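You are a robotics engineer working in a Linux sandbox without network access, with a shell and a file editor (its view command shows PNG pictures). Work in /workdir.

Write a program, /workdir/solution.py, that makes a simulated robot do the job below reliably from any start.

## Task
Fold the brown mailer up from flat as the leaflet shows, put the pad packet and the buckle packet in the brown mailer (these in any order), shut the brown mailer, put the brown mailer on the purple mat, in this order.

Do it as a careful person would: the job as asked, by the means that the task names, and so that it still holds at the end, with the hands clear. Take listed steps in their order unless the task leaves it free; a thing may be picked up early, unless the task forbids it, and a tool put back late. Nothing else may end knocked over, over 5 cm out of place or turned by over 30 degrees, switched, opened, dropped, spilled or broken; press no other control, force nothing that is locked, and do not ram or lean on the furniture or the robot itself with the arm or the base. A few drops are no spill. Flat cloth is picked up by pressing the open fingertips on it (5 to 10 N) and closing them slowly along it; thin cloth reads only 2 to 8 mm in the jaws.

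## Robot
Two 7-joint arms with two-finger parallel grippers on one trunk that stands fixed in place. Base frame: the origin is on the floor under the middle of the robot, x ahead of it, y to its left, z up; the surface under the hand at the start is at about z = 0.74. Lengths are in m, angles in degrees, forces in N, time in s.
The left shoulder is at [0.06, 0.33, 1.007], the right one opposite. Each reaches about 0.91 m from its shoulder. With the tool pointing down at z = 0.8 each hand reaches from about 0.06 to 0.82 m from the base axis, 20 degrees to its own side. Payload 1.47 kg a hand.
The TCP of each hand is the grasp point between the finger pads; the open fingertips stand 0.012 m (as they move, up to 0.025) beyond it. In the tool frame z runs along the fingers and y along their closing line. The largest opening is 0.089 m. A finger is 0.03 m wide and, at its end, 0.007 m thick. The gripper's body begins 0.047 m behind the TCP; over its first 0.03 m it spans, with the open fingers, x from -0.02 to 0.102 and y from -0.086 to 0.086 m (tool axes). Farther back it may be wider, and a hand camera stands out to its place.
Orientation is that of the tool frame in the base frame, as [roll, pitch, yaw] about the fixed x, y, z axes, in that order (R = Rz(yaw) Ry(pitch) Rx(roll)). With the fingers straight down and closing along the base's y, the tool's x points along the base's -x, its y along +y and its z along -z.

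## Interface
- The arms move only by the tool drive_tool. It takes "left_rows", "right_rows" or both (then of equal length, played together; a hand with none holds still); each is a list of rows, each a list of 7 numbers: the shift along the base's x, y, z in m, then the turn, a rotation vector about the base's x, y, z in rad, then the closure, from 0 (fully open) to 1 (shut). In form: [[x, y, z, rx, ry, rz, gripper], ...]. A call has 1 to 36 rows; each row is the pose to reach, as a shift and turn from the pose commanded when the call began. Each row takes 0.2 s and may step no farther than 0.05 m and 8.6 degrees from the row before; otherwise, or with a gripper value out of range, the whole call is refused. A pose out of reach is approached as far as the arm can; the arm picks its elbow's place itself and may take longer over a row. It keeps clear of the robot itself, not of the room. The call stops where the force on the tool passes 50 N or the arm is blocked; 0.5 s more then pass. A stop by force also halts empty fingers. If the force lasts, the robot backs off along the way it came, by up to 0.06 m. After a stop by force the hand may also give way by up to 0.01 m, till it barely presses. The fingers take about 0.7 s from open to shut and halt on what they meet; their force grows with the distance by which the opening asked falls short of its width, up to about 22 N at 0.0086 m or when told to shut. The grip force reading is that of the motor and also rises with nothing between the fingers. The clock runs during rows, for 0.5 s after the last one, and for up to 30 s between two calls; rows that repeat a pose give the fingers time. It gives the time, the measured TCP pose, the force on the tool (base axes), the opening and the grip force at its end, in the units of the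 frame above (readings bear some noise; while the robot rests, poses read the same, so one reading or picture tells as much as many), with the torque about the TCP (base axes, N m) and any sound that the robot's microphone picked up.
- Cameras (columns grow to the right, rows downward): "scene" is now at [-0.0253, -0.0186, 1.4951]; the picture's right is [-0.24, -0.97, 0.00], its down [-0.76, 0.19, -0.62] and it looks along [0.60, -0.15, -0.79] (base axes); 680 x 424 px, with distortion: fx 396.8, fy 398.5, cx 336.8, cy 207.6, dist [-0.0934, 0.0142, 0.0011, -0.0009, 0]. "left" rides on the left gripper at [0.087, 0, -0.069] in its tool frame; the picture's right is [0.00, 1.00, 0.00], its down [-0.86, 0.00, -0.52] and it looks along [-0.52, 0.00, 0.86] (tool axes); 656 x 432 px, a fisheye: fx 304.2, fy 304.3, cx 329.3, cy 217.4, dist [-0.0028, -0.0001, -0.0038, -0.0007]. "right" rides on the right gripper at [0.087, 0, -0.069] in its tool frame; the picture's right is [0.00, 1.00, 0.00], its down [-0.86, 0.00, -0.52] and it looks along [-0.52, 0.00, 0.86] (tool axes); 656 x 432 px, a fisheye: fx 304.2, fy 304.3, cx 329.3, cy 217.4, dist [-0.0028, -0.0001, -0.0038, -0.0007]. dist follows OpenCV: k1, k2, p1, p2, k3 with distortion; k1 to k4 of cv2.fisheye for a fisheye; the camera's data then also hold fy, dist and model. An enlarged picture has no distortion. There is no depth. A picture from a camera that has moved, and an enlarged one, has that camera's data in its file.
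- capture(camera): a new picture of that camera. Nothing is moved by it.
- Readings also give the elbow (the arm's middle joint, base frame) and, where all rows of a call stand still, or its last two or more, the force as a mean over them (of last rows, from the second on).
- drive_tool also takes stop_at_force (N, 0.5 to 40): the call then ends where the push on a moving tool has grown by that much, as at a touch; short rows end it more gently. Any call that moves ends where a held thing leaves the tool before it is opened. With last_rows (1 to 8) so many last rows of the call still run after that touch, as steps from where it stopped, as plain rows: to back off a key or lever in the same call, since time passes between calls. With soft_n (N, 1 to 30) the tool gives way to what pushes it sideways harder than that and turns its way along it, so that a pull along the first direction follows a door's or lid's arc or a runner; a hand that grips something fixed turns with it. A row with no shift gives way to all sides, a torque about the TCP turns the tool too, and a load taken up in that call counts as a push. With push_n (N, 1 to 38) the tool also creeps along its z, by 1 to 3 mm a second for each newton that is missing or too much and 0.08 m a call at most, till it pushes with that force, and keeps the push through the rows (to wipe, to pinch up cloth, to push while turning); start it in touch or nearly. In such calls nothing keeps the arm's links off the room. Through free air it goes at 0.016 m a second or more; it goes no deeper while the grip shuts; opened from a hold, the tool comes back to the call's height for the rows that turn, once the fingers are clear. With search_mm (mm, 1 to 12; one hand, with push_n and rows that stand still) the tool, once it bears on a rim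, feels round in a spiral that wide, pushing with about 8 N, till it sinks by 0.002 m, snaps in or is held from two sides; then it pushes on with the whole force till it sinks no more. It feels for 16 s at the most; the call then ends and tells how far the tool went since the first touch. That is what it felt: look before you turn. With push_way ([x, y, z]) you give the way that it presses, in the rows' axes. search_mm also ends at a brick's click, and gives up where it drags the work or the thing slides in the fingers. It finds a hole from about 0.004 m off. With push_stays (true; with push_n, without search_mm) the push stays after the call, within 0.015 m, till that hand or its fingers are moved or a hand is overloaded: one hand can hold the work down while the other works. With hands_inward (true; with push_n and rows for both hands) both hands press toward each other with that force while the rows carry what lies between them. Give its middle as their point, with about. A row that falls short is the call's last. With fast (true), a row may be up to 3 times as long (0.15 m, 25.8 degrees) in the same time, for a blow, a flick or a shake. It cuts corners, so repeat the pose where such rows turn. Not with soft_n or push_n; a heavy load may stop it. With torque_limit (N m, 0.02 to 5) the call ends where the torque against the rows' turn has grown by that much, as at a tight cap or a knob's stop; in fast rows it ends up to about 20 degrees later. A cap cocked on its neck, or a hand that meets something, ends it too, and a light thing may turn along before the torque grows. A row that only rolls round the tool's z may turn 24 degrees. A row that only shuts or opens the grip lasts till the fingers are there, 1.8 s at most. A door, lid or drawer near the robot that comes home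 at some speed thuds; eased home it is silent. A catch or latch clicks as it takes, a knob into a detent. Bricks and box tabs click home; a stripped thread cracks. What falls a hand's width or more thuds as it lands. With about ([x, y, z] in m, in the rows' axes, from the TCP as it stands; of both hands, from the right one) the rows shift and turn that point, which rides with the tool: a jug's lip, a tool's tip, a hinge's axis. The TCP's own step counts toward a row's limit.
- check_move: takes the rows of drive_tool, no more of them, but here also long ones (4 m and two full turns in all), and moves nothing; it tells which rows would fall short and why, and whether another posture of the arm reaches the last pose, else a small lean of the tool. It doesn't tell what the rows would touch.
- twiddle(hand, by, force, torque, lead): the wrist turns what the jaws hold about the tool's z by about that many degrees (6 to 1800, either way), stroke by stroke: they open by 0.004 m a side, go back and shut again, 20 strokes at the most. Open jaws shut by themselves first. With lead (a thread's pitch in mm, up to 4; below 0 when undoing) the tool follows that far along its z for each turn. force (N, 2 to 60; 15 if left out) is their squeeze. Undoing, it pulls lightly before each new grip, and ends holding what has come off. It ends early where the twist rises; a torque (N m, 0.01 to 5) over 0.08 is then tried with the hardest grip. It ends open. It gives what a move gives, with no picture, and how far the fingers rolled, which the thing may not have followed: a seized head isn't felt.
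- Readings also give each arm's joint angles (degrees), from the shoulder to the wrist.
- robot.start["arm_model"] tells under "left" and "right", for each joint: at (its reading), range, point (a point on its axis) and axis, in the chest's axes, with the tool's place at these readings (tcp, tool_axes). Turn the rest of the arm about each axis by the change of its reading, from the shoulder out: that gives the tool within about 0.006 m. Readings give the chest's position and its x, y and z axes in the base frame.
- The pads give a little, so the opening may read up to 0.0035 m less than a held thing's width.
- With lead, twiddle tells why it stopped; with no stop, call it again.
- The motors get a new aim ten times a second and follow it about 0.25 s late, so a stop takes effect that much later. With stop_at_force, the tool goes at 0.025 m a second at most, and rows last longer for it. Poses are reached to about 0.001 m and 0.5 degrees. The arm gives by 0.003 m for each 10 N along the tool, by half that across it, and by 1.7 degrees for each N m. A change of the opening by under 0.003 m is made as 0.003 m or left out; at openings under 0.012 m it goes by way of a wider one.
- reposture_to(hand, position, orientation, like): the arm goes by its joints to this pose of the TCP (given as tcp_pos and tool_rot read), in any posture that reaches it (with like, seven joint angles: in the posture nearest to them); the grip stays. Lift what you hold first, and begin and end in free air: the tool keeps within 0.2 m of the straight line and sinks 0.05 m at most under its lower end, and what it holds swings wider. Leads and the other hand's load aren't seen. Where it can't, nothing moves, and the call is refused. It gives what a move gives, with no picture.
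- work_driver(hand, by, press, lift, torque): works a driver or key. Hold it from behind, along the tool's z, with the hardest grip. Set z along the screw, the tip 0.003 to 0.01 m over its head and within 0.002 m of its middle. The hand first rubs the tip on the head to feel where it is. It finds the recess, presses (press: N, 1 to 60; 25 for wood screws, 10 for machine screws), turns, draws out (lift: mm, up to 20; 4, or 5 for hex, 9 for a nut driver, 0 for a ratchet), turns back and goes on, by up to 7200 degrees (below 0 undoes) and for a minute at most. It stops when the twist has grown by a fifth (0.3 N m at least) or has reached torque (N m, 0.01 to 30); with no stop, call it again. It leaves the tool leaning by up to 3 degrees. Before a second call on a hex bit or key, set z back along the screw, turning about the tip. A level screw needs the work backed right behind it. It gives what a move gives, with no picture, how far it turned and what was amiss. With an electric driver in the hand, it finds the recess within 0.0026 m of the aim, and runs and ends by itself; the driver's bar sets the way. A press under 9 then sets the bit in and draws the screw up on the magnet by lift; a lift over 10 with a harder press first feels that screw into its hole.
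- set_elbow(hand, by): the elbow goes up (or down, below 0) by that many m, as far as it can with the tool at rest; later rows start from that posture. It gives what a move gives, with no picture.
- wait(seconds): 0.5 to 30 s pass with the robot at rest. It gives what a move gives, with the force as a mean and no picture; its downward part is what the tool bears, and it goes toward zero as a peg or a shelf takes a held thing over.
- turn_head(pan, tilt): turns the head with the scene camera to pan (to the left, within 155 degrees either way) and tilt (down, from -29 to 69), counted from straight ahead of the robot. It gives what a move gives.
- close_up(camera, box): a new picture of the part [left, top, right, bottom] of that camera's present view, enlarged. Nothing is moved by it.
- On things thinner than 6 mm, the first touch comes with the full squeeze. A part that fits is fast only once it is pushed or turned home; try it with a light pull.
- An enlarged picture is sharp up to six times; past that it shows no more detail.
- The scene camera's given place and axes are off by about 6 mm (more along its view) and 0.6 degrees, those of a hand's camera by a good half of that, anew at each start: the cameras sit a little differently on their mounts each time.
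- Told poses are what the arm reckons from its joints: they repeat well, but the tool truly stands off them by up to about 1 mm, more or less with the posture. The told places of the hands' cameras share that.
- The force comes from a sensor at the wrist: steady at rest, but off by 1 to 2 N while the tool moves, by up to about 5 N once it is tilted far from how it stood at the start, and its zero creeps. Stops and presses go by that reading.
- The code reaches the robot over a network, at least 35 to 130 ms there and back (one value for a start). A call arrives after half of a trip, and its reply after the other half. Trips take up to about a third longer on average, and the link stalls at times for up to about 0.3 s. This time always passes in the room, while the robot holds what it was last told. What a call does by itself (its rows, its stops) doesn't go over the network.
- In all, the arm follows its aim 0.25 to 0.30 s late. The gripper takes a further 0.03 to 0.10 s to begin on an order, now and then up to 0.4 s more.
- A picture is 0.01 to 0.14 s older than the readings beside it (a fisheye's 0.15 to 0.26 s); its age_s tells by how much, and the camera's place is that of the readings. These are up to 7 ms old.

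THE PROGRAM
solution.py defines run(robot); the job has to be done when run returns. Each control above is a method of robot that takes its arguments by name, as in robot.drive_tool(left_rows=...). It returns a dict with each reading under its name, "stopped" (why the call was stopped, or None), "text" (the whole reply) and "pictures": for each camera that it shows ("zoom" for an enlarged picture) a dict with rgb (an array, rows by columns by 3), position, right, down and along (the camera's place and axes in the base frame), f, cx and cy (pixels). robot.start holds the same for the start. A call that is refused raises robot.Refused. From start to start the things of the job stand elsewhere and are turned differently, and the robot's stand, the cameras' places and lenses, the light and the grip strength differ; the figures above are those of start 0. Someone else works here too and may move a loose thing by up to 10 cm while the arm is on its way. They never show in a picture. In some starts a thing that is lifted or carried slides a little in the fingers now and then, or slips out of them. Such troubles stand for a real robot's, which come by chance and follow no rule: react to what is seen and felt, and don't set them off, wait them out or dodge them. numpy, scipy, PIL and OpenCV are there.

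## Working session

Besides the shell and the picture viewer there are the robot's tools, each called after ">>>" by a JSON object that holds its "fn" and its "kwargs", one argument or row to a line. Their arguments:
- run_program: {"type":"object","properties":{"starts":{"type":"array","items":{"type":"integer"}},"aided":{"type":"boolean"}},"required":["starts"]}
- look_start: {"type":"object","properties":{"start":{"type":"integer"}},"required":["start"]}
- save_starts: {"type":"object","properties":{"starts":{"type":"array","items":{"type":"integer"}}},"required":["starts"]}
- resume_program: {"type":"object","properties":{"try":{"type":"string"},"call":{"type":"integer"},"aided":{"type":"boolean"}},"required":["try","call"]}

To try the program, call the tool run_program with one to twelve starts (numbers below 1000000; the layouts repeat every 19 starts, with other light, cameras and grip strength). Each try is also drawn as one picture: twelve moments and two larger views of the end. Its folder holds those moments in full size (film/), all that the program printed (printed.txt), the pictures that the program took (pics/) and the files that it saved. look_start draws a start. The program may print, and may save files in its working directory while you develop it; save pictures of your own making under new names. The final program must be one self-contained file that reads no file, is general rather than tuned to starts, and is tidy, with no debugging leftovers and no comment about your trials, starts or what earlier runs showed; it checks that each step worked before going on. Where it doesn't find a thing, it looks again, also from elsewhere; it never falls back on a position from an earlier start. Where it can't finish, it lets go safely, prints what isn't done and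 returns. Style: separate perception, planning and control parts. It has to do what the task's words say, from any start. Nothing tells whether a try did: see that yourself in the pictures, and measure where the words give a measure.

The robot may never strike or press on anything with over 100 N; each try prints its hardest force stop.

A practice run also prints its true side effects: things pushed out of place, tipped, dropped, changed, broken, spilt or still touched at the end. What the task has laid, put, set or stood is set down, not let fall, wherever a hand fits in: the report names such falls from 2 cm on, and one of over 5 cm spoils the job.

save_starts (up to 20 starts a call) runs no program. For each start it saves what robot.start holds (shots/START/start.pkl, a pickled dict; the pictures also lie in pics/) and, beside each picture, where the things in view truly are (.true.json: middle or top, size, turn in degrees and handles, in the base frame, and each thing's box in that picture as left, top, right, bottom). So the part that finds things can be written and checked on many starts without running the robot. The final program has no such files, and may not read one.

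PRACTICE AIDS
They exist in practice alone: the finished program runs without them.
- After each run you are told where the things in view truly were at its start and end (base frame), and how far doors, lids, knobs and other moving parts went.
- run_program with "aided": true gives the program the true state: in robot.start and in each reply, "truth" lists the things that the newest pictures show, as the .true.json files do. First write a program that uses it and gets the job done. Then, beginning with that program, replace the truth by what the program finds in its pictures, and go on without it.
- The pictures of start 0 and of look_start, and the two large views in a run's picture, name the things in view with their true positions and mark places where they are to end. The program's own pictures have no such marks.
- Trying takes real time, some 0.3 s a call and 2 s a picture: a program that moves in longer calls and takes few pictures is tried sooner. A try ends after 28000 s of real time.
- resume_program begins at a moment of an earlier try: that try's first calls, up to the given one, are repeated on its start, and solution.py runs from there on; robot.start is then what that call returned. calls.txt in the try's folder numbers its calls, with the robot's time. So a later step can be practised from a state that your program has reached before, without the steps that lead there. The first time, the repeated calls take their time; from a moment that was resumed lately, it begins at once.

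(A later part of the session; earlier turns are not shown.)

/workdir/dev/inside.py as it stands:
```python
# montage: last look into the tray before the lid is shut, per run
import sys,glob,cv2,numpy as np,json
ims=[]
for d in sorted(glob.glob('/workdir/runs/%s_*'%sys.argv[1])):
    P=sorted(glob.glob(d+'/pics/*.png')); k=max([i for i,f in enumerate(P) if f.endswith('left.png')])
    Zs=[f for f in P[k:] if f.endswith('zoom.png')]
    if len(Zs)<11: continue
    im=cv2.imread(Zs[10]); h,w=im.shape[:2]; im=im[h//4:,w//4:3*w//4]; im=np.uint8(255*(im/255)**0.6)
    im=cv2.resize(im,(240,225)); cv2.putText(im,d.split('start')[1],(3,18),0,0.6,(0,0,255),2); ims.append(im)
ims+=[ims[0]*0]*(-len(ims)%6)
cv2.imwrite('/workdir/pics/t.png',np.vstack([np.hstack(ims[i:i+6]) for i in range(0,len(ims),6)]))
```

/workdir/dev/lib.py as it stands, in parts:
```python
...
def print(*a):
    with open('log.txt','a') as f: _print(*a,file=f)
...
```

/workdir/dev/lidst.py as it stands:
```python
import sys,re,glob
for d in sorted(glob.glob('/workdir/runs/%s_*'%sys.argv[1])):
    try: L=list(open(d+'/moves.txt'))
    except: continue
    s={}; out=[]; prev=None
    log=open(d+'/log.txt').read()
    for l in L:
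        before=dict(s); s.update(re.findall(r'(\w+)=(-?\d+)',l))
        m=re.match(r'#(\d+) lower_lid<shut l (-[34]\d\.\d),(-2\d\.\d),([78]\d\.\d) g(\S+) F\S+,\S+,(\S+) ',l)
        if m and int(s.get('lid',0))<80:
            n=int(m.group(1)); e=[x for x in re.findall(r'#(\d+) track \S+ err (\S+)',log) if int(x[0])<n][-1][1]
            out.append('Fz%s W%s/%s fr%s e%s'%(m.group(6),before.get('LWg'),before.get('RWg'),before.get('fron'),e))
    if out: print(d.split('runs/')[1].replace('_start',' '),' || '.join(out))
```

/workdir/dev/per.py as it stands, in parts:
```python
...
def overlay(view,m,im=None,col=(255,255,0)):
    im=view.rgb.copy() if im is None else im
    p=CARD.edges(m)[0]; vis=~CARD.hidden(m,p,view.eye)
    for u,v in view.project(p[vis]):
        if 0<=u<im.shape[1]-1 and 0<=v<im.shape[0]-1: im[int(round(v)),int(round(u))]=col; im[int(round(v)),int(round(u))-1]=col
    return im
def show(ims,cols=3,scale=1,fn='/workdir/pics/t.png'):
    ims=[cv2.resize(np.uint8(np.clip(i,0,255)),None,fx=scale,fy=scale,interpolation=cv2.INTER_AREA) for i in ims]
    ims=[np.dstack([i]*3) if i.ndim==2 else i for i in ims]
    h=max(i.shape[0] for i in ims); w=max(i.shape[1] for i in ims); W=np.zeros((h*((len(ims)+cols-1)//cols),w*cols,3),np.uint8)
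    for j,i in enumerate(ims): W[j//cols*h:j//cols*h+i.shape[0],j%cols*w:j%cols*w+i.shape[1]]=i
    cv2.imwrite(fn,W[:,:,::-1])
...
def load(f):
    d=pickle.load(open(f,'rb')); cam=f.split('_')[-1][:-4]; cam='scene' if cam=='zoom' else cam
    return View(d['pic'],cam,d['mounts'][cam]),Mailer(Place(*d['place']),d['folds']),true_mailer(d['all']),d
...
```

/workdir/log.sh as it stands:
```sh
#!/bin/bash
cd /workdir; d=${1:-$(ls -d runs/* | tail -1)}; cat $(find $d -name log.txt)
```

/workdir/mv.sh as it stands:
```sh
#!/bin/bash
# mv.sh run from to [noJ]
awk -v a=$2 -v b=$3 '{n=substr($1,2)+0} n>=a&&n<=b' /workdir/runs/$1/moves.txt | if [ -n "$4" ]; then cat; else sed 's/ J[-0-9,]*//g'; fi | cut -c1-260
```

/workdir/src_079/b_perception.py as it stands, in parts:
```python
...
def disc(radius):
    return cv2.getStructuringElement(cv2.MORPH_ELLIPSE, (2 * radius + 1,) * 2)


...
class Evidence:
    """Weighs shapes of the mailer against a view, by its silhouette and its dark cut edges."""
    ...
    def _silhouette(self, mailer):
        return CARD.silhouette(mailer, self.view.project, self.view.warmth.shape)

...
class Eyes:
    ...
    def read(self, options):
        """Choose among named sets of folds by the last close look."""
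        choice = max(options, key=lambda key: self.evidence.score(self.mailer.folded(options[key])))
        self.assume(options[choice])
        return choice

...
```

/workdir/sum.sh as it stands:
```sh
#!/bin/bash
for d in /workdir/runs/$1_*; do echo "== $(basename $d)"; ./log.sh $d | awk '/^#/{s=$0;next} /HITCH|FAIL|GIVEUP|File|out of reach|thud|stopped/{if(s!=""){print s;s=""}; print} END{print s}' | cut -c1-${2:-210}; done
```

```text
truly, at the end (base frame, m): brown mailer middle [0.57, -0.451, 0.743], turned -89.0 degrees; pad packet middle [0.572, -0.425, 0.753], turned 0.0 degrees; brown mailer front wall middle [0.518, -0.452, 0.772], turned to 89.3 degrees (shut 90.0, open 0.0); brown mailer tuck flap middle [0.521, -0.452, 0.771], turned to 88.4 degrees (shut 90.0, open 0.0); brown mailer lid middle [0.57, -0.451, 0.798], turned to 91.2 degrees (shut 90.0, open 0.0); brown mailer left wall top middle [0.568, -0.366, 0.8], turned to 92.5 degrees (shut 90.0, open 0.0); brown mailer left front ear middle [0.539, -0.366, 0.771], turned to 89.6 degrees (shut 90.0, open 0.0); brown mailer right wall top middle [0.572, -0.536, 0.8], turned to 92.6 degrees (shut 90.0, open 0.0); brown mailer left lid wing middle [0.569, -0.373, 0.778], turned to 88.9 degrees (shut 90.0, open 0.0); brown mailer left inner wall middle [0.568, -0.369, 0.773], turned to 86.8 degrees (shut 90.0, open 0.0); brown mailer left outer wall middle [0.568, -0.362, 0.772], turned to 89.5 degrees (shut 90.0, open 0.0); brown mailer right lid wing middle [0.572, -0.528, 0.778], turned to 88.9 degrees (shut 90.0, open 0.0); brown mailer right inner wall middle [0.572, -0.532, 0.773], turned to 86.7 degrees (shut 90.0, open 0.0); brown mailer right outer wall middle [0.572, -0.539, 0.772],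 turned to 89.5 degrees (shut 90.0, open 0.0); brown mailer back wall middle [0.621, -0.45, 0.772], turned to 91.2 degrees (shut 90.0, open 0.0); lamp box middle [0.46, 0.671, 0.761], turned -3.0 degrees
truly, parts that move: brown mailer right wall top turns from 90 (shut) to 0 (open) degrees: -0 at the start, -0 to 94.4 on the way, 92.6 at the end; brown mailer right inner wall turns from 90 (shut) to 0 (open) degrees: -0 at the start, -0 to 109.2 on the way, 86.7 at the end; brown mailer right back ear turns from 90 (shut) to 0 (open) degrees: 0 at the start, -71.4 to 155.5 on the way, 89.5 at the end; brown mailer right outer wall turns from 90 (shut) to 0 (open) degrees: -0 at the start, -0 to 90.5 on the way, 89.5 at the end; brown mailer right lid wing turns from 90 (shut) to 0 (open) degrees: 0 at the start, -8.6 to 153.9 on the way, 88.9 at the end; brown mailer right front ear turns from 90 (shut) to 0 (open) degrees: -0 at the start, -62.7 to 160.6 on the way, 89.5 at the end; brown mailer back wall turns from 90 (shut) to 0 (open) degrees: -0 at the start, -0 to 160.8 on the way, 91.2 at the end; brown mailer lid turns from 90 (shut) to 0 (open) degrees: -0 at the start, -14.2 to 91.3 on the way, 91.2 at the end

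start 154: the program ran to its end; ended at 862 s after 415 calls; force stops 0; side effects: none; picture: runs/079_start154/film.png
truly, at the start (base frame, m): brown mailer middle [0.537, 0.06, 0.741], turned -57.0 degrees; pad packet middle [0.519, 0.338, 0.748], turned -155.0 degrees; brown mailer inside top [0.541, 0.062, 0.743], turned -57.0 degrees; buckle packet middle [0.717, 0.36, 0.748], turned 37.0 degrees; purple mat top [0.62, -0.3, 0.742], turned -90.0 degrees; brown mailer right front ear middle [0.531, -0.073, 0.741], turned to -0.0 degrees (shut 90.0, open 0.0); brown mailer front wall middle [0.471, 0.016, 0.741], turned to 0.0 degrees (shut 90.0, open 0.0); brown mailer right outer wall middle [0.602, -0.038, 0.741], turned to -0.0 degrees (shut 90.0, open 0.0); brown mailer right wall top middle [0.619, -0.064, 0.741], turned to -0.0 degrees (shut 90.0, open 0.0); brown mailer right inner wall middle [0.637, -0.09, 0.741], turned to -0.0 degrees (shut 90.0, open 0.0); brown mailer left inner wall middle [0.438, 0.21, 0.741], turned to -0.0 degrees (shut 90.0, open 0.0); brown mailer left wall top middle [0.455, 0.184, 0.741], turned to -0.0 degrees (shut 90.0, open 0.0); brown mailer left outer wall middle [0.473, 0.157, 0.741], turned to -0.0 degrees (shut 90.0, open 0.0); brown mailer left back ear middle [0.544, 0.193, 0.741], turned to 0.0 degrees (shut 90.0, open 0.0); brown mailer left front ear middle [0.413, 0.106, 0.741], turned to -0.0 degrees (shut 90.0, open 0.0); brown mailer right back ear middle [0.662, 0.013, 0.741], turned to 0.0 degrees (shut 90.0, open 0.0)
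truly, at the end (base frame, m): brown mailer middle [0.623, -0.3, 0.743], turned -90.0 degrees; pad packet middle [0.625, -0.272, 0.753], turned 1.0 degrees; brown mailer right front ear middle [0.594, -0.385, 0.771], turned to 89.5 degrees (shut 90.0, open 0.0); brown mailer right wall top middle [0.623, -0.385, 0.8], turned to 92.7 degrees (shut 90.0, open 0.0); brown mailer front wall middle [0.571, -0.3, 0.772], turned to 89.3 degrees (shut 90.0, open 0.0); brown mailer tuck flap middle [0.574, -0.3, 0.771], turned to 88.4 degrees (shut 90.0, open 0.0); brown mailer right lid wing middle [0.624, -0.377, 0.778], turned to 88.9 degrees (shut 90.0, open 0.0); brown mailer right outer wall middle [0.623, -0.388, 0.772], turned to 89.5 degrees (shut 90.0, open 0.0); brown mailer right inner wall middle [0.623, -0.381, 0.772], turned to 86.5 degrees (shut 90.0, open 0.0); brown mailer lid middle [0.623, -0.3, 0.798], turned to 91.2 degrees (shut 90.0, open 0.0); brown mailer left front ear middle [0.593, -0.215, 0.771], turned to 89.6 degrees (shut 90.0, open 0.0); brown mailer left wall top middle [0.622, -0.215, 0.8], turned to 92.7 degrees (shut 90.0, open 0.0); brown mailer left lid wing middle [0.623, -0.222, 0.778], turned to 88.9 degrees (shut 90.0, open 0.0); brown mailer left inner wall middle [0.622, -0.218, 0.773], turned to 86.6 degrees (shut 90.0, open 0.0); brown mailer left outer wall middle [0.622, -0.211, 0.772], turned to 89.5 degrees (shut 90.0, open 0.0); brown mailer back wall middle [0.674, -0.299, 0.772], turned to 91.1 degrees (shut 90.0, open 0.0)
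truly, parts that move: brown mailer right front ear turns from 90 (shut) to 0 (open) degrees: -0 at the start, -60.6 to 160.2 on the way, 89.5 at the end; brown mailer front wall turns from 90 (shut) to 0 (open) degrees: 0 at the start, -0.3 to 155.5 on the way, 89.3 at the end; brown mailer right outer wall turns from 90 (shut) to 0 (open) degrees: -0 at the start, -0 to 90.6 on the way, 89.5 at the end; brown mailer right wall top turns from 90 (shut) to 0 (open) degrees: -0 at the start, -0 to 94.5 on the way, 92.7 at the end; brown mailer right inner wall turns from 90 (shut) to 0 (open) degrees: -0 at the start, -0 to 109.9 on the way, 86.5 at the end; brown mailer left inner wall turns from 90 (shut) to 0 (open) degrees: -0 at the start, -0 to 109.2 on the way, 86.6 at the end; brown mailer left wall top turns from 90 (shut) to 0 (open) degrees: -0 at the start, -0.6 to 94.6 on the way, 92.7 at the end; brown mailer left outer wall turns from 90 (shut) to 0 (open) degrees: -0 at the start, -0.9 to 90.5 on the way, 89.5 at the end

start 155: the program ran to its end; ended at 797 s after 402 calls; force stops 0; side effects: none; picture: runs/079_start155/film.png
truly, at the start (base frame, m): brown mailer middle [0.482, -0.086, 0.742], turned -94.0 degrees; pad packet middle [0.478, 0.319, 0.748], turned -126.0 degrees; brown mailer inside top [0.486, -0.086, 0.743], turned -94.0 degrees; buckle packet middle [0.668, 0.158, 0.748], turned -56.0 degrees; purple mat top [0.57, -0.4, 0.742], turned -90.0 degrees; brown mailer right inner wall middle [0.469, -0.265, 0.743], turned to 0.0 degrees (shut 90.0, open 0.0); brown mailer right wall top middle [0.471, -0.234, 0.743], turned to 0.1 degrees (shut 90.0, open 0.0); brown mailer left inner wall middle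 [0.494, 0.094, 0.742], turned to -0.0 degrees (shut 90.0, open 0.0); brown mailer right outer wall middle [0.473, -0.202, 0.742], turned to 1.0 degrees (shut 90.0, open 0.0); brown mailer right front ear middle [0.395, -0.187, 0.742], turned to -0.0 degrees (shut 90.0, open 0.0); brown mailer left wall top middle [0.492, 0.063, 0.742], turned to -0.0 degrees (shut 90.0, open 0.0); brown mailer right back ear middle [0.552, -0.198, 0.742], turned to -0.0 degrees (shut 90.0, open 0.0); brown mailer left outer wall middle [0.49, 0.031, 0.742], turned to 0.1 degrees (shut 90.0, open 0.0); brown mailer left front ear middle [0.411, 0.027, 0.742], turned to 0.0 degrees (shut 90.0, open 0.0); brown mailer front wall middle [0.402, -0.08, 0.742], turned to 0.0 degrees (shut 90.0, open 0.0); brown mailer left back ear middle [0.568, 0.016, 0.742], turned to 0.0 degrees (shut 90.0, open 0.0)
truly, at the end (base frame, m): brown mailer middle [0.57, -0.401, 0.743], turned -89.0 degrees; pad packet middle [0.571, -0.375, 0.753], turned -180.0 degrees; brown mailer front wall middle [0.518, -0.402, 0.772], turned to 89.3 degrees (shut 90.0, open 0.0); brown mailer tuck flap middle [0.521, -0.402, 0.771], turned to 88.4 degrees (shut 90.0, open 0.0); brown mailer lid middle [0.57, -0.401, 0.798], turned to 91.2 degrees (shut 90.0, open 0.0); brown mailer right wall top middle [0.571, -0.486, 0.8], turned to 92.5 degrees (shut 90.0, open 0.0); brown mailer right front ear middle [0.541, -0.486, 0.771], turned to 89.5 degrees (shut 90.0, open 0.0); brown mailer left wall top middle [0.569, -0.316, 0.8], turned to 92.2 degrees (shut 90.0, open 0.0); brown mailer right lid wing middle [0.572, -0.478, 0.778], turned to 88.9 degrees (shut 90.0, open 0.0); brown mailer left front ear middle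 [0.539, -0.316, 0.771], turned to 89.7 degrees (shut 90.0, open 0.0); brown mailer right inner wall middle [0.571, -0.482, 0.773], turned to 86.7 degrees (shut 90.0, open 0.0); brown mailer right outer wall middle [0.571, -0.489, 0.772], turned to 89.5 degrees (shut 90.0, open 0.0); brown mailer left lid wing middle [0.57, -0.324, 0.778], turned to 89.0 degrees (shut 90.0, open 0.0); brown mailer left inner wall middle [0.569, -0.32, 0.773], turned to 87.1 degrees (shut 90.0, open 0.0); brown mailer left outer wall middle [0.568, -0.312, 0.772], turned to 89.5 degrees (shut 90.0, open 0.0); brown mailer back wall middle [0.621, -0.4, 0.772], turned to 91.1 degrees (shut 90.0, open 0.0)
truly, parts that move: brown mailer right inner wall turns from 90 (shut) to 0 (open) degrees: 0 at the start, 0 to 109.6 on the way, 86.7 at the end; brown mailer right wall top turns from 90 (shut) to 0 (open) degrees: 0.1 at the start, 0.1 to 94.2 on the way, 92.5 at the end; brown mailer left inner wall turns from 90 (shut) to 0 (open) degrees: -0 at the start, -0 to 109.2 on the way, 87.1 at the end; brown mailer right outer wall turns from 90 (shut) to 0 (open) degrees: 1 at the start, -0 to 90.5 on the way, 89.5 at the end; brown mailer right front ear turns from 90 (shut) to 0 (open) degrees: -0 at the start, -65.5 to 158.8 on the way, 89.5 at the end; brown mailer left wall top turns from 90 (shut) to 0 (open) degrees: -0 at the start, -0.6 to 94.2 on the way, 92.2 at the end; brown mailer right back ear turns from 90 (shut) to 0 (open) degrees: -0 at the start, -68.8 to 155.8 on the way, 89.4 at the end; brown mailer left outer wall turns from 90 (shut) to 0 (open) degrees: 0.1 at the start, -1 to 90.4 on the way, 89.5 at the end

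start 156: the program ran to its end; ended at 861 s after 418 calls; force stops 0; side effects: none; picture: runs/079_start156/film.png
truly, at the start (base frame, m): brown mailer middle [0.525, -0.103, 0.741], turned -46.0 degrees; pad packet middle [0.503, 0.155, 0.748], turned -36.0 degrees; brown mailer inside top [0.528, -0.1, 0.743], turned -46.0 degrees; buckle packet middle [0.703, 0.331, 0.748], turned 149.0 degrees; purple mat top [0.57, -0.4, 0.742], turned -90.0 degrees; brown mailer front wall middle [0.468, -0.158, 0.741], turned to 0.0 degrees (shut 90.0, open 0.0); brown mailer left front ear middle [0.394, -0.08, 0.741], turned to -0.0 degrees (shut 90.0, open 0.0); brown mailer right front ear middle [0.543, -0.235, 0.741], turned to -0.0 degrees (shut 90.0, open 0.0); brown mailer left outer wall middle [0.444, -0.019, 0.741], turned to -0.0 degrees (shut 90.0, open 0.0); brown mailer right outer wall middle [0.607, -0.187, 0.741], turned to -0.0 degrees (shut 90.0, open 0.0); brown mailer left wall top middle [0.422, 0.004, 0.741], turned to -0.0 degrees (shut 90.0, open 0.0); brown mailer right wall top middle [0.629, -0.21, 0.741], turned to -0.0 degrees (shut 90.0, open 0.0); brown mailer back wall middle [0.583, -0.047, 0.741], turned to -0.0 degrees (shut 90.0, open 0.0); brown mailer left inner wall middle [0.4, 0.026, 0.741], turned to -0.0 degrees (shut 90.0, open 0.0); brown mailer right inner wall middle [0.65, -0.232, 0.741], turned to -0.0 degrees (shut 90.0, open 0.0); brown mailer left back ear middle [0.507, 0.029, 0.741], turned to 0.0 degrees (shut 90.0, open 0.0)
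truly, at the end (base frame, m): brown mailer middle [0.572, -0.399, 0.743], turned -89.0 degrees; pad packet middle [0.576, -0.371, 0.753], turned -179.0 degrees; brown mailer front wall middle [0.52, -0.4, 0.772], turned to 89.3 degrees (shut 90.0, open 0.0); brown mailer tuck flap middle [0.523, -0.4, 0.771], turned to 88.4 degrees (shut 90.0, open 0.0); brown mailer lid middle [0.573, -0.399, 0.798], turned to 91.2 degrees (shut 90.0, open 0.0); brown mailer right wall top middle [0.573, -0.484, 0.8], turned to 93.0 degrees (shut 90.0, open 0.0); brown mailer left wall top middle [0.571, -0.314, 0.8], turned to 92.9 degrees (shut 90.0, open 0.0); brown mailer right lid wing middle [0.574, -0.476, 0.778], turned to 88.9 degrees (shut 90.0, open 0.0); brown mailer left front ear middle [0.541, -0.314, 0.771], turned to 89.6 degrees (shut 90.0, open 0.0); brown mailer right inner wall middle [0.573, -0.48, 0.772], turned to 86.2 degrees (shut 90.0, open 0.0); brown mailer right outer wall middle [0.573, -0.487, 0.772], turned to 89.5 degrees (shut 90.0, open 0.0); brown mailer left lid wing middle [0.572, -0.321, 0.778], turned to 88.9 degrees (shut 90.0, open 0.0); brown mailer left inner wall middle [0.571, -0.317, 0.772], turned to 86.4 degrees (shut 90.0, open 0.0); brown mailer left outer wall middle [0.571, -0.31, 0.772], turned to 89.5 degrees (shut 90.0, open 0.0); brown mailer back wall middle [0.623, -0.398, 0.772], turned to 91.1 degrees (shut 90.0, open 0.0); lamp box middle [0.46, 0.721, 0.761], turned -3.0 degrees
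truly, parts that move: brown mailer front wall turns from 90 (shut) to 0 (open) degrees: 0 at the start, -0.1 to 154.3 on the way, 89.3 at the end; brown mailer left front ear turns from 90 (shut) to 0 (open) degrees: -0 at the start, -56.5 to 160.2 on the way, 89.6 at the end; brown mailer right front ear turns from 90 (shut) to 0 (open) degrees: -0 at the start, -56.5 to 159.8 on the way, 89.6 at the end; brown mailer left outer wall turns from 90 (shut) to 0 (open) degrees: -0 at the start, -0.1 to 90.4 on the way, 89.5 at the end; brown mailer right outer wall turns from 90 (shut) to 0 (open) degrees: -0 at the start, -0 to 90.4 on the way, 89.5 at the end; brown mailer left wall top turns from 90 (shut) to 0 (open) degrees: -0 at the start, -0.5 to 94.4 on the way, 92.9 at the end; brown mailer right wall top turns from 90 (shut) to 0 (open) degrees: -0 at the start, -0 to 94.6 on the way, 93 at the end; brown mailer back wall turns from 90 (shut) to 0 (open) degrees: -0 at the start, -0 to 158 on the way, 91.1 at the end

start 157: the program ran to its end; ended at 832 s after 420 calls; force stops 0; side effects: none; picture: runs/079_start157/film.png
truly, at the start (base frame, m): brown mailer middle [0.467, -0.047, 0.741], turned -136.0 degrees; pad packet middle [0.531, 0.221, 0.748], turned -171.0 degrees; brown mailer inside top [0.47, -0.05, 0.743], turned -136.0 degrees; buckle packet middle [0.381, 0.162, 0.748], turned -89.0 degrees; purple mat top [0.52, -0.4, 0.742], turned -90.0 degrees; brown mailer left front ear middle [0.49, 0.084, 0.741], turned to -0.0 degrees (shut 90.0, open 0.0); brown mailer front wall middle [0.412, 0.011, 0.741], turned to 0.0 degrees (shut 90.0, open 0.0); brown mailer right back ear middle [0.444, -0.178,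 0.741], turned to 0.0 degrees (shut 90.0, open 0.0); brown mailer left outer wall middle [0.552, 0.034, 0.741], turned to -0.0 degrees (shut 90.0, open 0.0); brown mailer right lid wing middle [0.507, -0.229, 0.741], turned to 0.0 degrees (shut 90.0, open 0.0); brown mailer left wall top middle [0.575, 0.056, 0.741], turned to -0.0 degrees (shut 90.0, open 0.0); brown mailer left inner wall middle [0.597, 0.078, 0.741], turned to -0.0 degrees (shut 90.0, open 0.0); brown mailer right outer wall middle [0.383, -0.128, 0.741], turned to -0.0 degrees (shut 90.0, open 0.0); brown mailer right wall top middle [0.36, -0.15, 0.741], turned to -0.0 degrees (shut 90.0, open 0.0); brown mailer right inner wall middle [0.337, -0.171, 0.741], turned to -0.0 degrees (shut 90.0, open 0.0); brown mailer back wall middle [0.523, -0.104, 0.741], turned to -0.0 degrees (shut 90.0, open 0.0)
truly, at the end (base frame, m): brown mailer middle [0.519, -0.4, 0.743], turned -91.0 degrees; pad packet middle [0.524, -0.373, 0.753], turned -1.0 degrees; brown mailer front wall middle [0.467, -0.399, 0.772], turned to 89.3 degrees (shut 90.0, open 0.0); brown mailer tuck flap middle [0.47, -0.399, 0.771], turned to 88.3 degrees (shut 90.0, open 0.0); brown mailer lid middle [0.52, -0.4, 0.798], turned to 91.2 degrees (shut 90.0, open 0.0); brown mailer right wall top middle [0.518, -0.485, 0.8], turned to 92.5 degrees (shut 90.0, open 0.0); brown mailer right front ear middle [0.489, -0.485, 0.771], turned to 89.4 degrees (shut 90.0, open 0.0); brown mailer right lid wing middle [0.519, -0.477, 0.778], turned to 88.9 degrees (shut 90.0, open 0.0); brown mailer left wall top middle [0.52, -0.315, 0.8], turned to 92.3 degrees (shut 90.0, open 0.0); brown mailer right inner wall middle [0.518, -0.481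, 0.773], turned to 86.8 degrees (shut 90.0, open 0.0); brown mailer right outer wall middle [0.518, -0.489, 0.772], turned to 89.5 degrees (shut 90.0, open 0.0); brown mailer left front ear middle [0.491, -0.315, 0.771], turned to 89.8 degrees (shut 90.0, open 0.0); brown mailer left lid wing middle [0.521, -0.323, 0.778], turned to 88.9 degrees (shut 90.0, open 0.0); brown mailer left inner wall middle [0.52, -0.319, 0.773], turned to 86.9 degrees (shut 90.0, open 0.0); brown mailer left outer wall middle [0.52, -0.311, 0.772], turned to 89.5 degrees (shut 90.0, open 0.0); brown mailer back wall middle [0.57, -0.401, 0.772], turned to 91.1 degrees (shut 90.0, open 0.0)
truly, parts that move: brown mailer left front ear turns from 90 (shut) to 0 (open) degrees: -0 at the start, -51.2 to 163.5 on the way, 89.8 at the end; brown mailer front wall turns from 90 (shut) to 0 (open) degrees: 0 at the start, 0 to 152.7 on the way, 89.3 at the end; brown mailer right back ear turns from 90 (shut) to 0 (open) degrees: 0 at the start, -68.3 to 152.3 on the way, 89.4 at the end; brown mailer left outer wall turns from 90 (shut) to 0 (open) degrees: -0 at the start, -0.9 to 90.4 on the way, 89.5 at the end; brown mailer right lid wing turns from 90 (shut) to 0 (open) degrees: 0 at the start, -8.7 to 150.6 on the way, 88.9 at the end; brown mailer left wall top turns from 90 (shut) to 0 (open) degrees: -0 at the start, -0.5 to 94.2 on the way, 92.3 at the end; brown mailer left inner wall turns from 90 (shut) to 0 (open) degrees: -0 at the start, -0 to 110.2 on the way, 86.9 at the end; brown mailer right outer wall turns from 90 (shut) to 0 (open) degrees: -0 at the start, -0 to 90.5 on the way, 89.5 at the end

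start 158: the program ran to its end; ended at 842 s after 413 calls; force stops 0; side effects: none; picture: runs/079_start158/film.png
truly, at the start (base frame, m): brown mailer middle [0.514, 0.032, 0.741], turned -69.0 degrees; pad packet middle [0.437, 0.315, 0.748], turned -147.0 degrees; brown mailer inside top [0.518, 0.033, 0.743], turned -69.0 degrees; buckle packet middle [0.588, 0.302, 0.748], turned -27.0 degrees; purple mat top [0.57, -0.35, 0.742], turned -90.0 degrees; brown mailer left inner wall middle [0.45, 0.2, 0.741], turned to -0.0 degrees (shut 90.0, open 0.0); brown mailer right front ear middle [0.479, -0.096, 0.741], turned to -0.0 degrees (shut 90.0, open 0.0); brown mailer left wall top middle [0.461, 0.171, 0.741], turned to -0.0 degrees (shut 90.0, open 0.0); brown mailer front wall middle [0.44, 0.004, 0.741], turned to 0.0 degrees (shut 90.0, open 0.0); brown mailer left outer wall middle [0.473, 0.141, 0.741], turned to -0.0 degrees (shut 90.0, open 0.0); brown mailer left back ear middle [0.549, 0.16, 0.741], turned to 0.0 degrees (shut 90.0, open 0.0); brown mailer right outer wall middle [0.556, -0.077, 0.741], turned to -0.0 degrees (shut 90.0, open 0.0); brown mailer right wall top middle [0.567, -0.107, 0.741], turned to -0.0 degrees (shut 90.0, open 0.0); brown mailer left front ear middle [0.403, 0.104, 0.741], turned to -0.0 degrees (shut 90.0, open 0.0); brown mailer right inner wall middle [0.578, -0.136, 0.741], turned to -0.0 degrees (shut 90.0, open 0.0); brown mailer left lid wing middle [0.628, 0.18, 0.741], turned to 0.0 degrees (shut 90.0, open 0.0)
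truly, at the end (base frame, m): brown mailer middle [0.572, -0.349, 0.743], turned -89.0 degrees; pad packet middle [0.577, -0.323, 0.753], turned 1.0 degrees; brown mailer inside top [0.576, -0.349, 0.745], turned -89.0 degrees; purple mat top [0.57, -0.35, 0.742], turned -90.0 degrees; brown mailer front wall middle [0.52, -0.35, 0.772], turned to 89.3 degrees (shut 90.0, open 0.0); brown mailer tuck flap middle [0.523, -0.35, 0.772], turned to 88.4 degrees (shut 90.0, open 0.0); brown mailer right wall top middle [0.573, -0.435, 0.8], turned to 92.5 degrees (shut 90.0, open 0.0); brown mailer right front ear middle [0.544, -0.435, 0.771], turned to 89.6 degrees (shut 90.0, open 0.0); brown mailer lid middle [0.572, -0.349, 0.799], turned to 91.2 degrees (shut 90.0, open 0.0); brown mailer right lid wing middle [0.574, -0.427, 0.778], turned to 89.2 degrees (shut 90.0, open 0.0); brown mailer right inner wall middle [0.573, -0.431, 0.773], turned to 86.8 degrees (shut 90.0, open 0.0); brown mailer right outer wall middle [0.573, -0.438, 0.772], turned to 89.5 degrees (shut 90.0, open 0.0); brown mailer left wall top middle [0.571, -0.264, 0.8], turned to 92.5 degrees (shut 90.0, open 0.0); brown mailer left front ear middle [0.541, -0.265, 0.771], turned to 89.6 degrees (shut 90.0, open 0.0); brown mailer left lid wing middle [0.572, -0.272, 0.778], turned to 89.9 degrees (shut 90.0, open 0.0); brown mailer left inner wall middle [0.571, -0.268, 0.773], turned to 86.8 degrees (shut 90.0, open 0.0)
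truly, parts that move: brown mailer left inner wall turns from 90 (shut) to 0 (open) degrees: -0 at the start, -0 to 108.9 on the way, 86.8 at the end; brown mailer right front ear turns from 90 (shut) to 0 (open) degrees: -0 at the start, -60.3 to 160 on the way, 89.6 at the end; brown mailer left wall top turns from 90 (shut) to 0 (open) degrees: -0 at the start, -0.6 to 94.5 on the way, 92.5 at the end; brown mailer front wall turns from 90 (shut) to 0 (open) degrees: 0 at the start, -0.1 to 155.4 on the way, 89.3 at the end; brown mailer left outer wall turns from 90 (shut) to 0 (open) degrees: -0 at the start, -1 to 90.4 on the way, 89.5 at the end; brown mailer left back ear turns from 90 (shut) to 0 (open) degrees: 0 at the start, -72.1 to 158.5 on the way, 89.5 at the end; brown mailer right outer wall turns from 90 (shut) to 0 (open) degrees: -0 at the start, -0 to 90.7 on the way, 89.5 at the end; brown mailer right wall top turns from 90 (shut) to 0 (open) degrees: -0 at the start, -0 to 94.2 on the way, 92.5 at the end

start 159: the program ran to its end; ended at 844 s after 419 calls; force stops 0; side effects: none; picture: runs/079_start159/film.png
truly, at the start (base frame, m): brown mailer middle [0.567, -0.083, 0.741], turned -63.0 degrees; pad packet middle [0.835, 0.209, 0.748], turned -152.0 degrees; brown mailer inside top [0.571, -0.081, 0.743], turned -63.0 degrees; buckle packet middle [0.601, 0.33, 0.748], turned -140.0 degrees; purple mat top [0.62, -0.45, 0.742], turned -90.0 degrees; brown mailer left inner wall middle [0.485, 0.077, 0.741], turned to -0.0 degrees (shut 90.0, open 0.0); brown mailer front wall middle [0.496, -0.119, 0.741], turned to 0.0 degrees (shut 90.0, open 0.0); brown mailer left wall top middle [0.499, 0.049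, 0.741], turned to -0.0 degrees (shut 90.0, open 0.0); brown mailer right front ear middle [0.546, -0.214, 0.741], turned to -0.0 degrees (shut 90.0, open 0.0); brown mailer left outer wall middle [0.514, 0.021, 0.741], turned to -0.0 degrees (shut 90.0, open 0.0); brown mailer left front ear middle [0.448, -0.023, 0.741], turned to -0.0 degrees (shut 90.0, open 0.0); brown mailer left back ear middle [0.588, 0.048, 0.741], turned to 0.0 degrees (shut 90.0, open 0.0); brown mailer right outer wall middle [0.62, -0.187, 0.741], turned to -0.0 degrees (shut 90.0, open 0.0); brown mailer right wall top middle [0.635, -0.215, 0.741], turned to -0.0 degrees (shut 90.0, open 0.0); brown mailer left lid wing middle [0.664, 0.076, 0.741], turned to 0.0 degrees (shut 90.0, open 0.0); brown mailer right inner wall middle [0.649, -0.243, 0.741], turned to -0.0 degrees (shut 90.0, open 0.0)
truly, at the end (base frame, m): brown mailer middle [0.609, -0.438, 0.743], turned -89.0 degrees; pad packet middle [0.612, -0.411, 0.753], turned 1.0 degrees; brown mailer inside top [0.613, -0.438, 0.745], turned -89.0 degrees; purple mat top [0.62, -0.45, 0.742], turned -90.0 degrees; brown mailer front wall middle [0.557, -0.439, 0.772], turned to 89.3 degrees (shut 90.0, open 0.0); brown mailer tuck flap middle [0.56, -0.439, 0.771], turned to 88.4 degrees (shut 90.0, open 0.0); brown mailer lid middle [0.61, -0.438, 0.798], turned to 91.2 degrees (shut 90.0, open 0.0); brown mailer left front ear middle [0.579, -0.354, 0.771], turned to 89.7 degrees (shut 90.0, open 0.0); brown mailer left wall top middle [0.608, -0.353, 0.8], turned to 92.9 degrees (shut 90.0, open 0.0); brown mailer right front ear middle [0.581, -0.524, 0.771], turned to 89.6 degrees (shut 90.0, open 0.0); brown mailer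 right wall top middle [0.61, -0.523, 0.8], turned to 90.7 degrees (shut 90.0, open 0.0); brown mailer left lid wing middle [0.609, -0.361, 0.778], turned to 88.9 degrees (shut 90.0, open 0.0); brown mailer left inner wall middle [0.608, -0.357, 0.772], turned to 86.4 degrees (shut 90.0, open 0.0); brown mailer right lid wing middle [0.611, -0.515, 0.778], turned to 89.5 degrees (shut 90.0, open 0.0); brown mailer left outer wall middle [0.608, -0.35, 0.772], turned to 89.5 degrees (shut 90.0, open 0.0); brown mailer right inner wall middle [0.61, -0.519, 0.773], turned to 88.6 degrees (shut 90.0, open 0.0)
truly, parts that move: brown mailer left inner wall turns from 90 (shut) to 0 (open) degrees: -0 at the start, -0 to 109 on the way, 86.4 at the end; brown mailer front wall turns from 90 (shut) to 0 (open) degrees: 0 at the start, -0.2 to 154.3 on the way, 89.3 at the end; brown mailer left wall top turns from 90 (shut) to 0 (open) degrees: -0 at the start, -0.6 to 94.6 on the way, 92.9 at the end; brown mailer right front ear turns from 90 (shut) to 0 (open) degrees: -0 at the start, -56.6 to 160.4 on the way, 89.6 at the end; brown mailer left outer wall turns from 90 (shut) to 0 (open) degrees: -0 at the start, -1 to 90.4 on the way, 89.5 at the end; brown mailer left front ear turns from 90 (shut) to 0 (open) degrees: -0 at the start, -56.6 to 162.5 on the way, 89.7 at the end; brown mailer left back ear turns from 90 (shut) to 0 (open) degrees: 0 at the start, -70.8 to 158.2 on the way, 89.5 at the end; brown mailer right outer wall turns from 90 (shut) to 0 (open) degrees: -0 at the start, -0 to 90.5 on the way, 89.5 at the end
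```

```bash
cd /workdir; ./sum.sh 079 170; python3 dev/lidst.py 079; python3 dev/inside.py 079
```

```text
== 079_start133
#255 t=602 real=1178 lock the left wall
  #257 TRACK FAIL 0.146 err 0.7,-1.0,0.2
  #259 HITCH the mailer is not as it was
#425 t=901 real=1724 END
== 079_start142
#290 t=597 real=1155 put the pad packet in
  #304 ['set_down', 'pack'] ["stopped in row 13 (left hand): the force on the tool changed by as much as was asked; the commanded pose now lies on the row's line, as far 
#392 t=798 real=1518 END
== 079_start144
#400 t=832 real=1530 END
== 079_start145
#382 t=796 real=1510 END
== 079_start146
#407 t=821 real=1530 END
== 079_start153
#279 t=570 real=1093 put the buckle packet in
  #294 HITCH the buckle packet has to be taken in another way
#418 t=832 real=1547 END
== 079_start154
#275 t=582 real=1108 put the buckle packet in
  #289 HITCH the buckle packet has to be taken in another way
#372 t=777 real=1438 shut the lid
  #382 ['lower_lid', 'shut'] ['stopped in row 23 (left hand): the held thing left the tool; the commanded pose is now the measured one']
#415 t=862 real=1569 END
== 079_start155
#402 t=796 real=1478 END
== 079_start156
#281 t=592 real=1162 put the buckle packet in
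  #295 HITCH the buckle packet has to be taken in another way
#418 t=860 real=1631 END
== 079_start157
#22 t=37 real=55 lay the blank out
  #45 ['park'] ['stopped in row 8 (left hand): the held thing left the tool; the commanded pose is now the measured one']
  #45 HITCH the load slipped from the fingers
#420 t=832 real=1595 END
== 079_start158
#300 t=612 real=1184 put the pad packet in
  #307 HITCH the pad packet is not where it was
#413 t=842 real=1586 END
== 079_start159
#260 t=547 real=1062 put the buckle packet in
  #268 HITCH the buckle packet is not where it was
#290 t=591 real=1131 put the pad packet in
  #303 HITCH the pad packet has to be taken in another way
#419 t=844 real=1554 END
079 133 Fz2.8 W88/90 fr91 e-0.8,-0.3,0.1
079 142 Fz3.7 W88/90 fr91 e0.1,-0.4,0.4
079 144 Fz2.9 W88/89 fr91 e-0.5,-1.0,0.3
079 145 Fz2.9 W89/88 fr91 e0.7,-1.2,-0.2
079 146 Fz2.4 W88/89 fr91 e0.2,-1.2,0.1
079 153 Fz3.0 W88/88 fr91 e0.2,-0.8,-0.3
079 154 Fz6.1 W88/92 fr91 e-0.6,-0.7,-0.2
079 155 Fz3.3 W89/89 fr91 e0.4,-0.3,-0.5
079 156 Fz3.5 W87/91 fr91 e-0.8,-0.3,0.0
079 157 Fz4.1 W87/89 fr91 e-0.4,-1.0,-0.4
079 158 Fz3.1 W90/89 fr91 e0.1,-0.3,0.0
079 159 Fz5.9 W88/94 fr91 e-1.1,-0.1,-0.0
```

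View /workdir/pics/t.png

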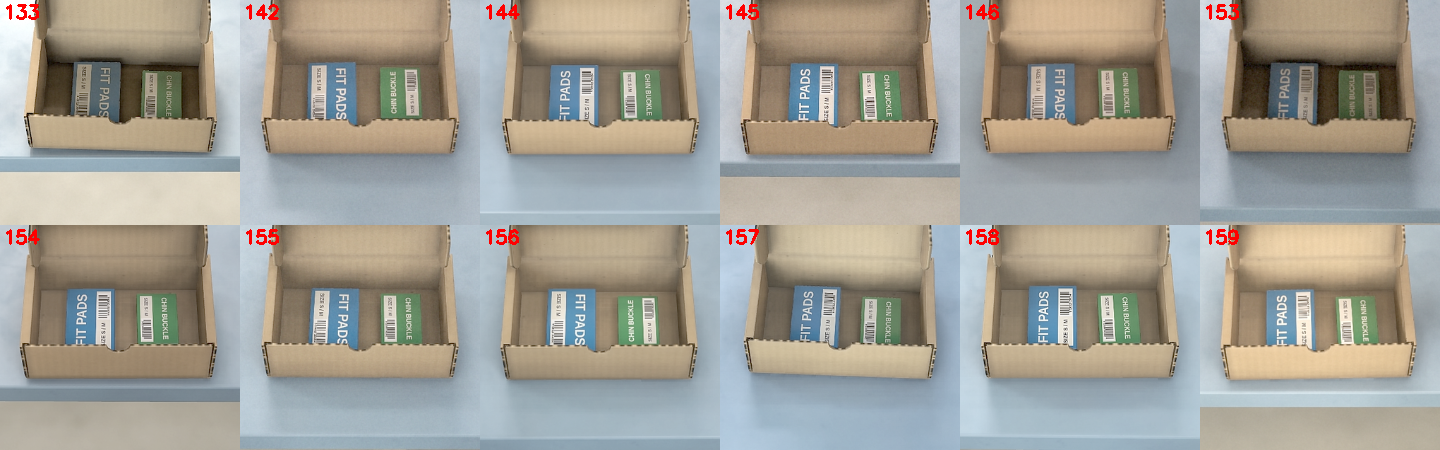

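```bash
cd /workdir && cat > /tmp/a.py <<'EOF'
exec(open('/workdir/dev/per.py').read())
ims=[]
for f in ('runs/079_start133/257_zoom.pkl',):
    v,m,t,d=load(f); e=Evidence(v,m)
    inside=e._silhouette(m); around=(cv2.dilate(inside,disc(45))>inside)&(v.rgb.max(-1)>70)
    table=around&(v.warmth<=np.median(v.warmth[around]))
    w=v.warmth-np.median(v.warmth[table]); print(np.median(v.warmth[table]),np.percentile(w[inside>0],75))
    b=v.rgb.copy(); b[e.card]=(0,255,0); b[e.bare&(inside>0)]=(255,0,0)
    ims+=[overlay(v,m),b,np.clip((w+.1)*300,0,255)]
show(ims,3,.8)
EOF
python3 /tmp/a.py; grep -A14 "lock the left" runs/079_start133/log.txt | cut -c1-150; ./mv.sh 079_start154 379 388
```

```text
-0.09995413 0.6072526
#255 t=602 real=1178 lock the left wall
  #256 read rolled {'LW': 90, 'LC': 74, 'LL': 104}
  #257 TRACK FAIL 0.146 err 0.7,-1.0,0.2
  #258 find 1.1,458.7,-1.8 err 0.1,-0.7,0.5
  #259 HITCH the mailer is not as it was
  #260 read rolled {'LW': 90, 'LC': 74, 'LL': 104}
  #261 track 0.137 err 0.3,-0.3,0.2
  #267 ['lock_side'] ['heard: click']
  #272 read rolled {'LW': 90, 'LC': 81, 'LL': 98}
  #273 track 0.149 err -0.3,-0.4,0.3
  #283 read rolled {'LW': 90, 'LC': 94, 'LL': 85}
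#283 t=636 real=1259 lock the right wall
  #286 ['lock_side'] ['heard: click']
  #291 read rolled {'RW': 90, 'RC': 80, 'RL': 99}
  #292 track 0.018 err -0.3,-0.7,-0.0
#379 lower_lid<shut r 93.6,0.5,52.2 g21.3 F0.1,0.9,7.5 | 
#380 repose<lower_lid l -169.8,0.1,199.5 g0.0 F-0.5,0.6,0.5 | 
#381 lower_lid<shut l -40.7,43.9,204.7 g47.3 F-0.9,1.0,0.4 | 
#382 lower_lid<shut l -39.9,-13.3,92.1 g45.2 F0.2,-0.4,2.6 | lid=49 tuck=114
#383 lower_lid<shut l -40.0,-13.0,91.6 g45.2 F-0.5,-1.8,4.2 r 93.6,0.3,52.4 g21.3 F0.7,1.2,7.5 | RWg=92
#384 lower_lid<shut l -39.9,-25.6,76.0 g49.3 F-0.7,3.0,6.1 | lid=70 tuck=103 RWg=98
#385 lower_lid<shut l -39.7,-30.2,61.3 g49.3 F-1.2,2.3,7.5 | lid=91 RWg=89 box -4.1,460.2,1.1 pad -32.0,463.0,91.0 z11 t0 buc 34.0,466.0,-88.0 z11 t0
#386 wait<lower_lid  | 
#387 lower_lid<shut l -169.9,-32.9,174.4 g48.5 F0.0,0.5,0.6 | fron=89 back=91 tuck=88
#388 _wait_at<stand_aside l -254.3,-18.7,259.5 g48.5 F0.1,0.2,0.7 | 
```

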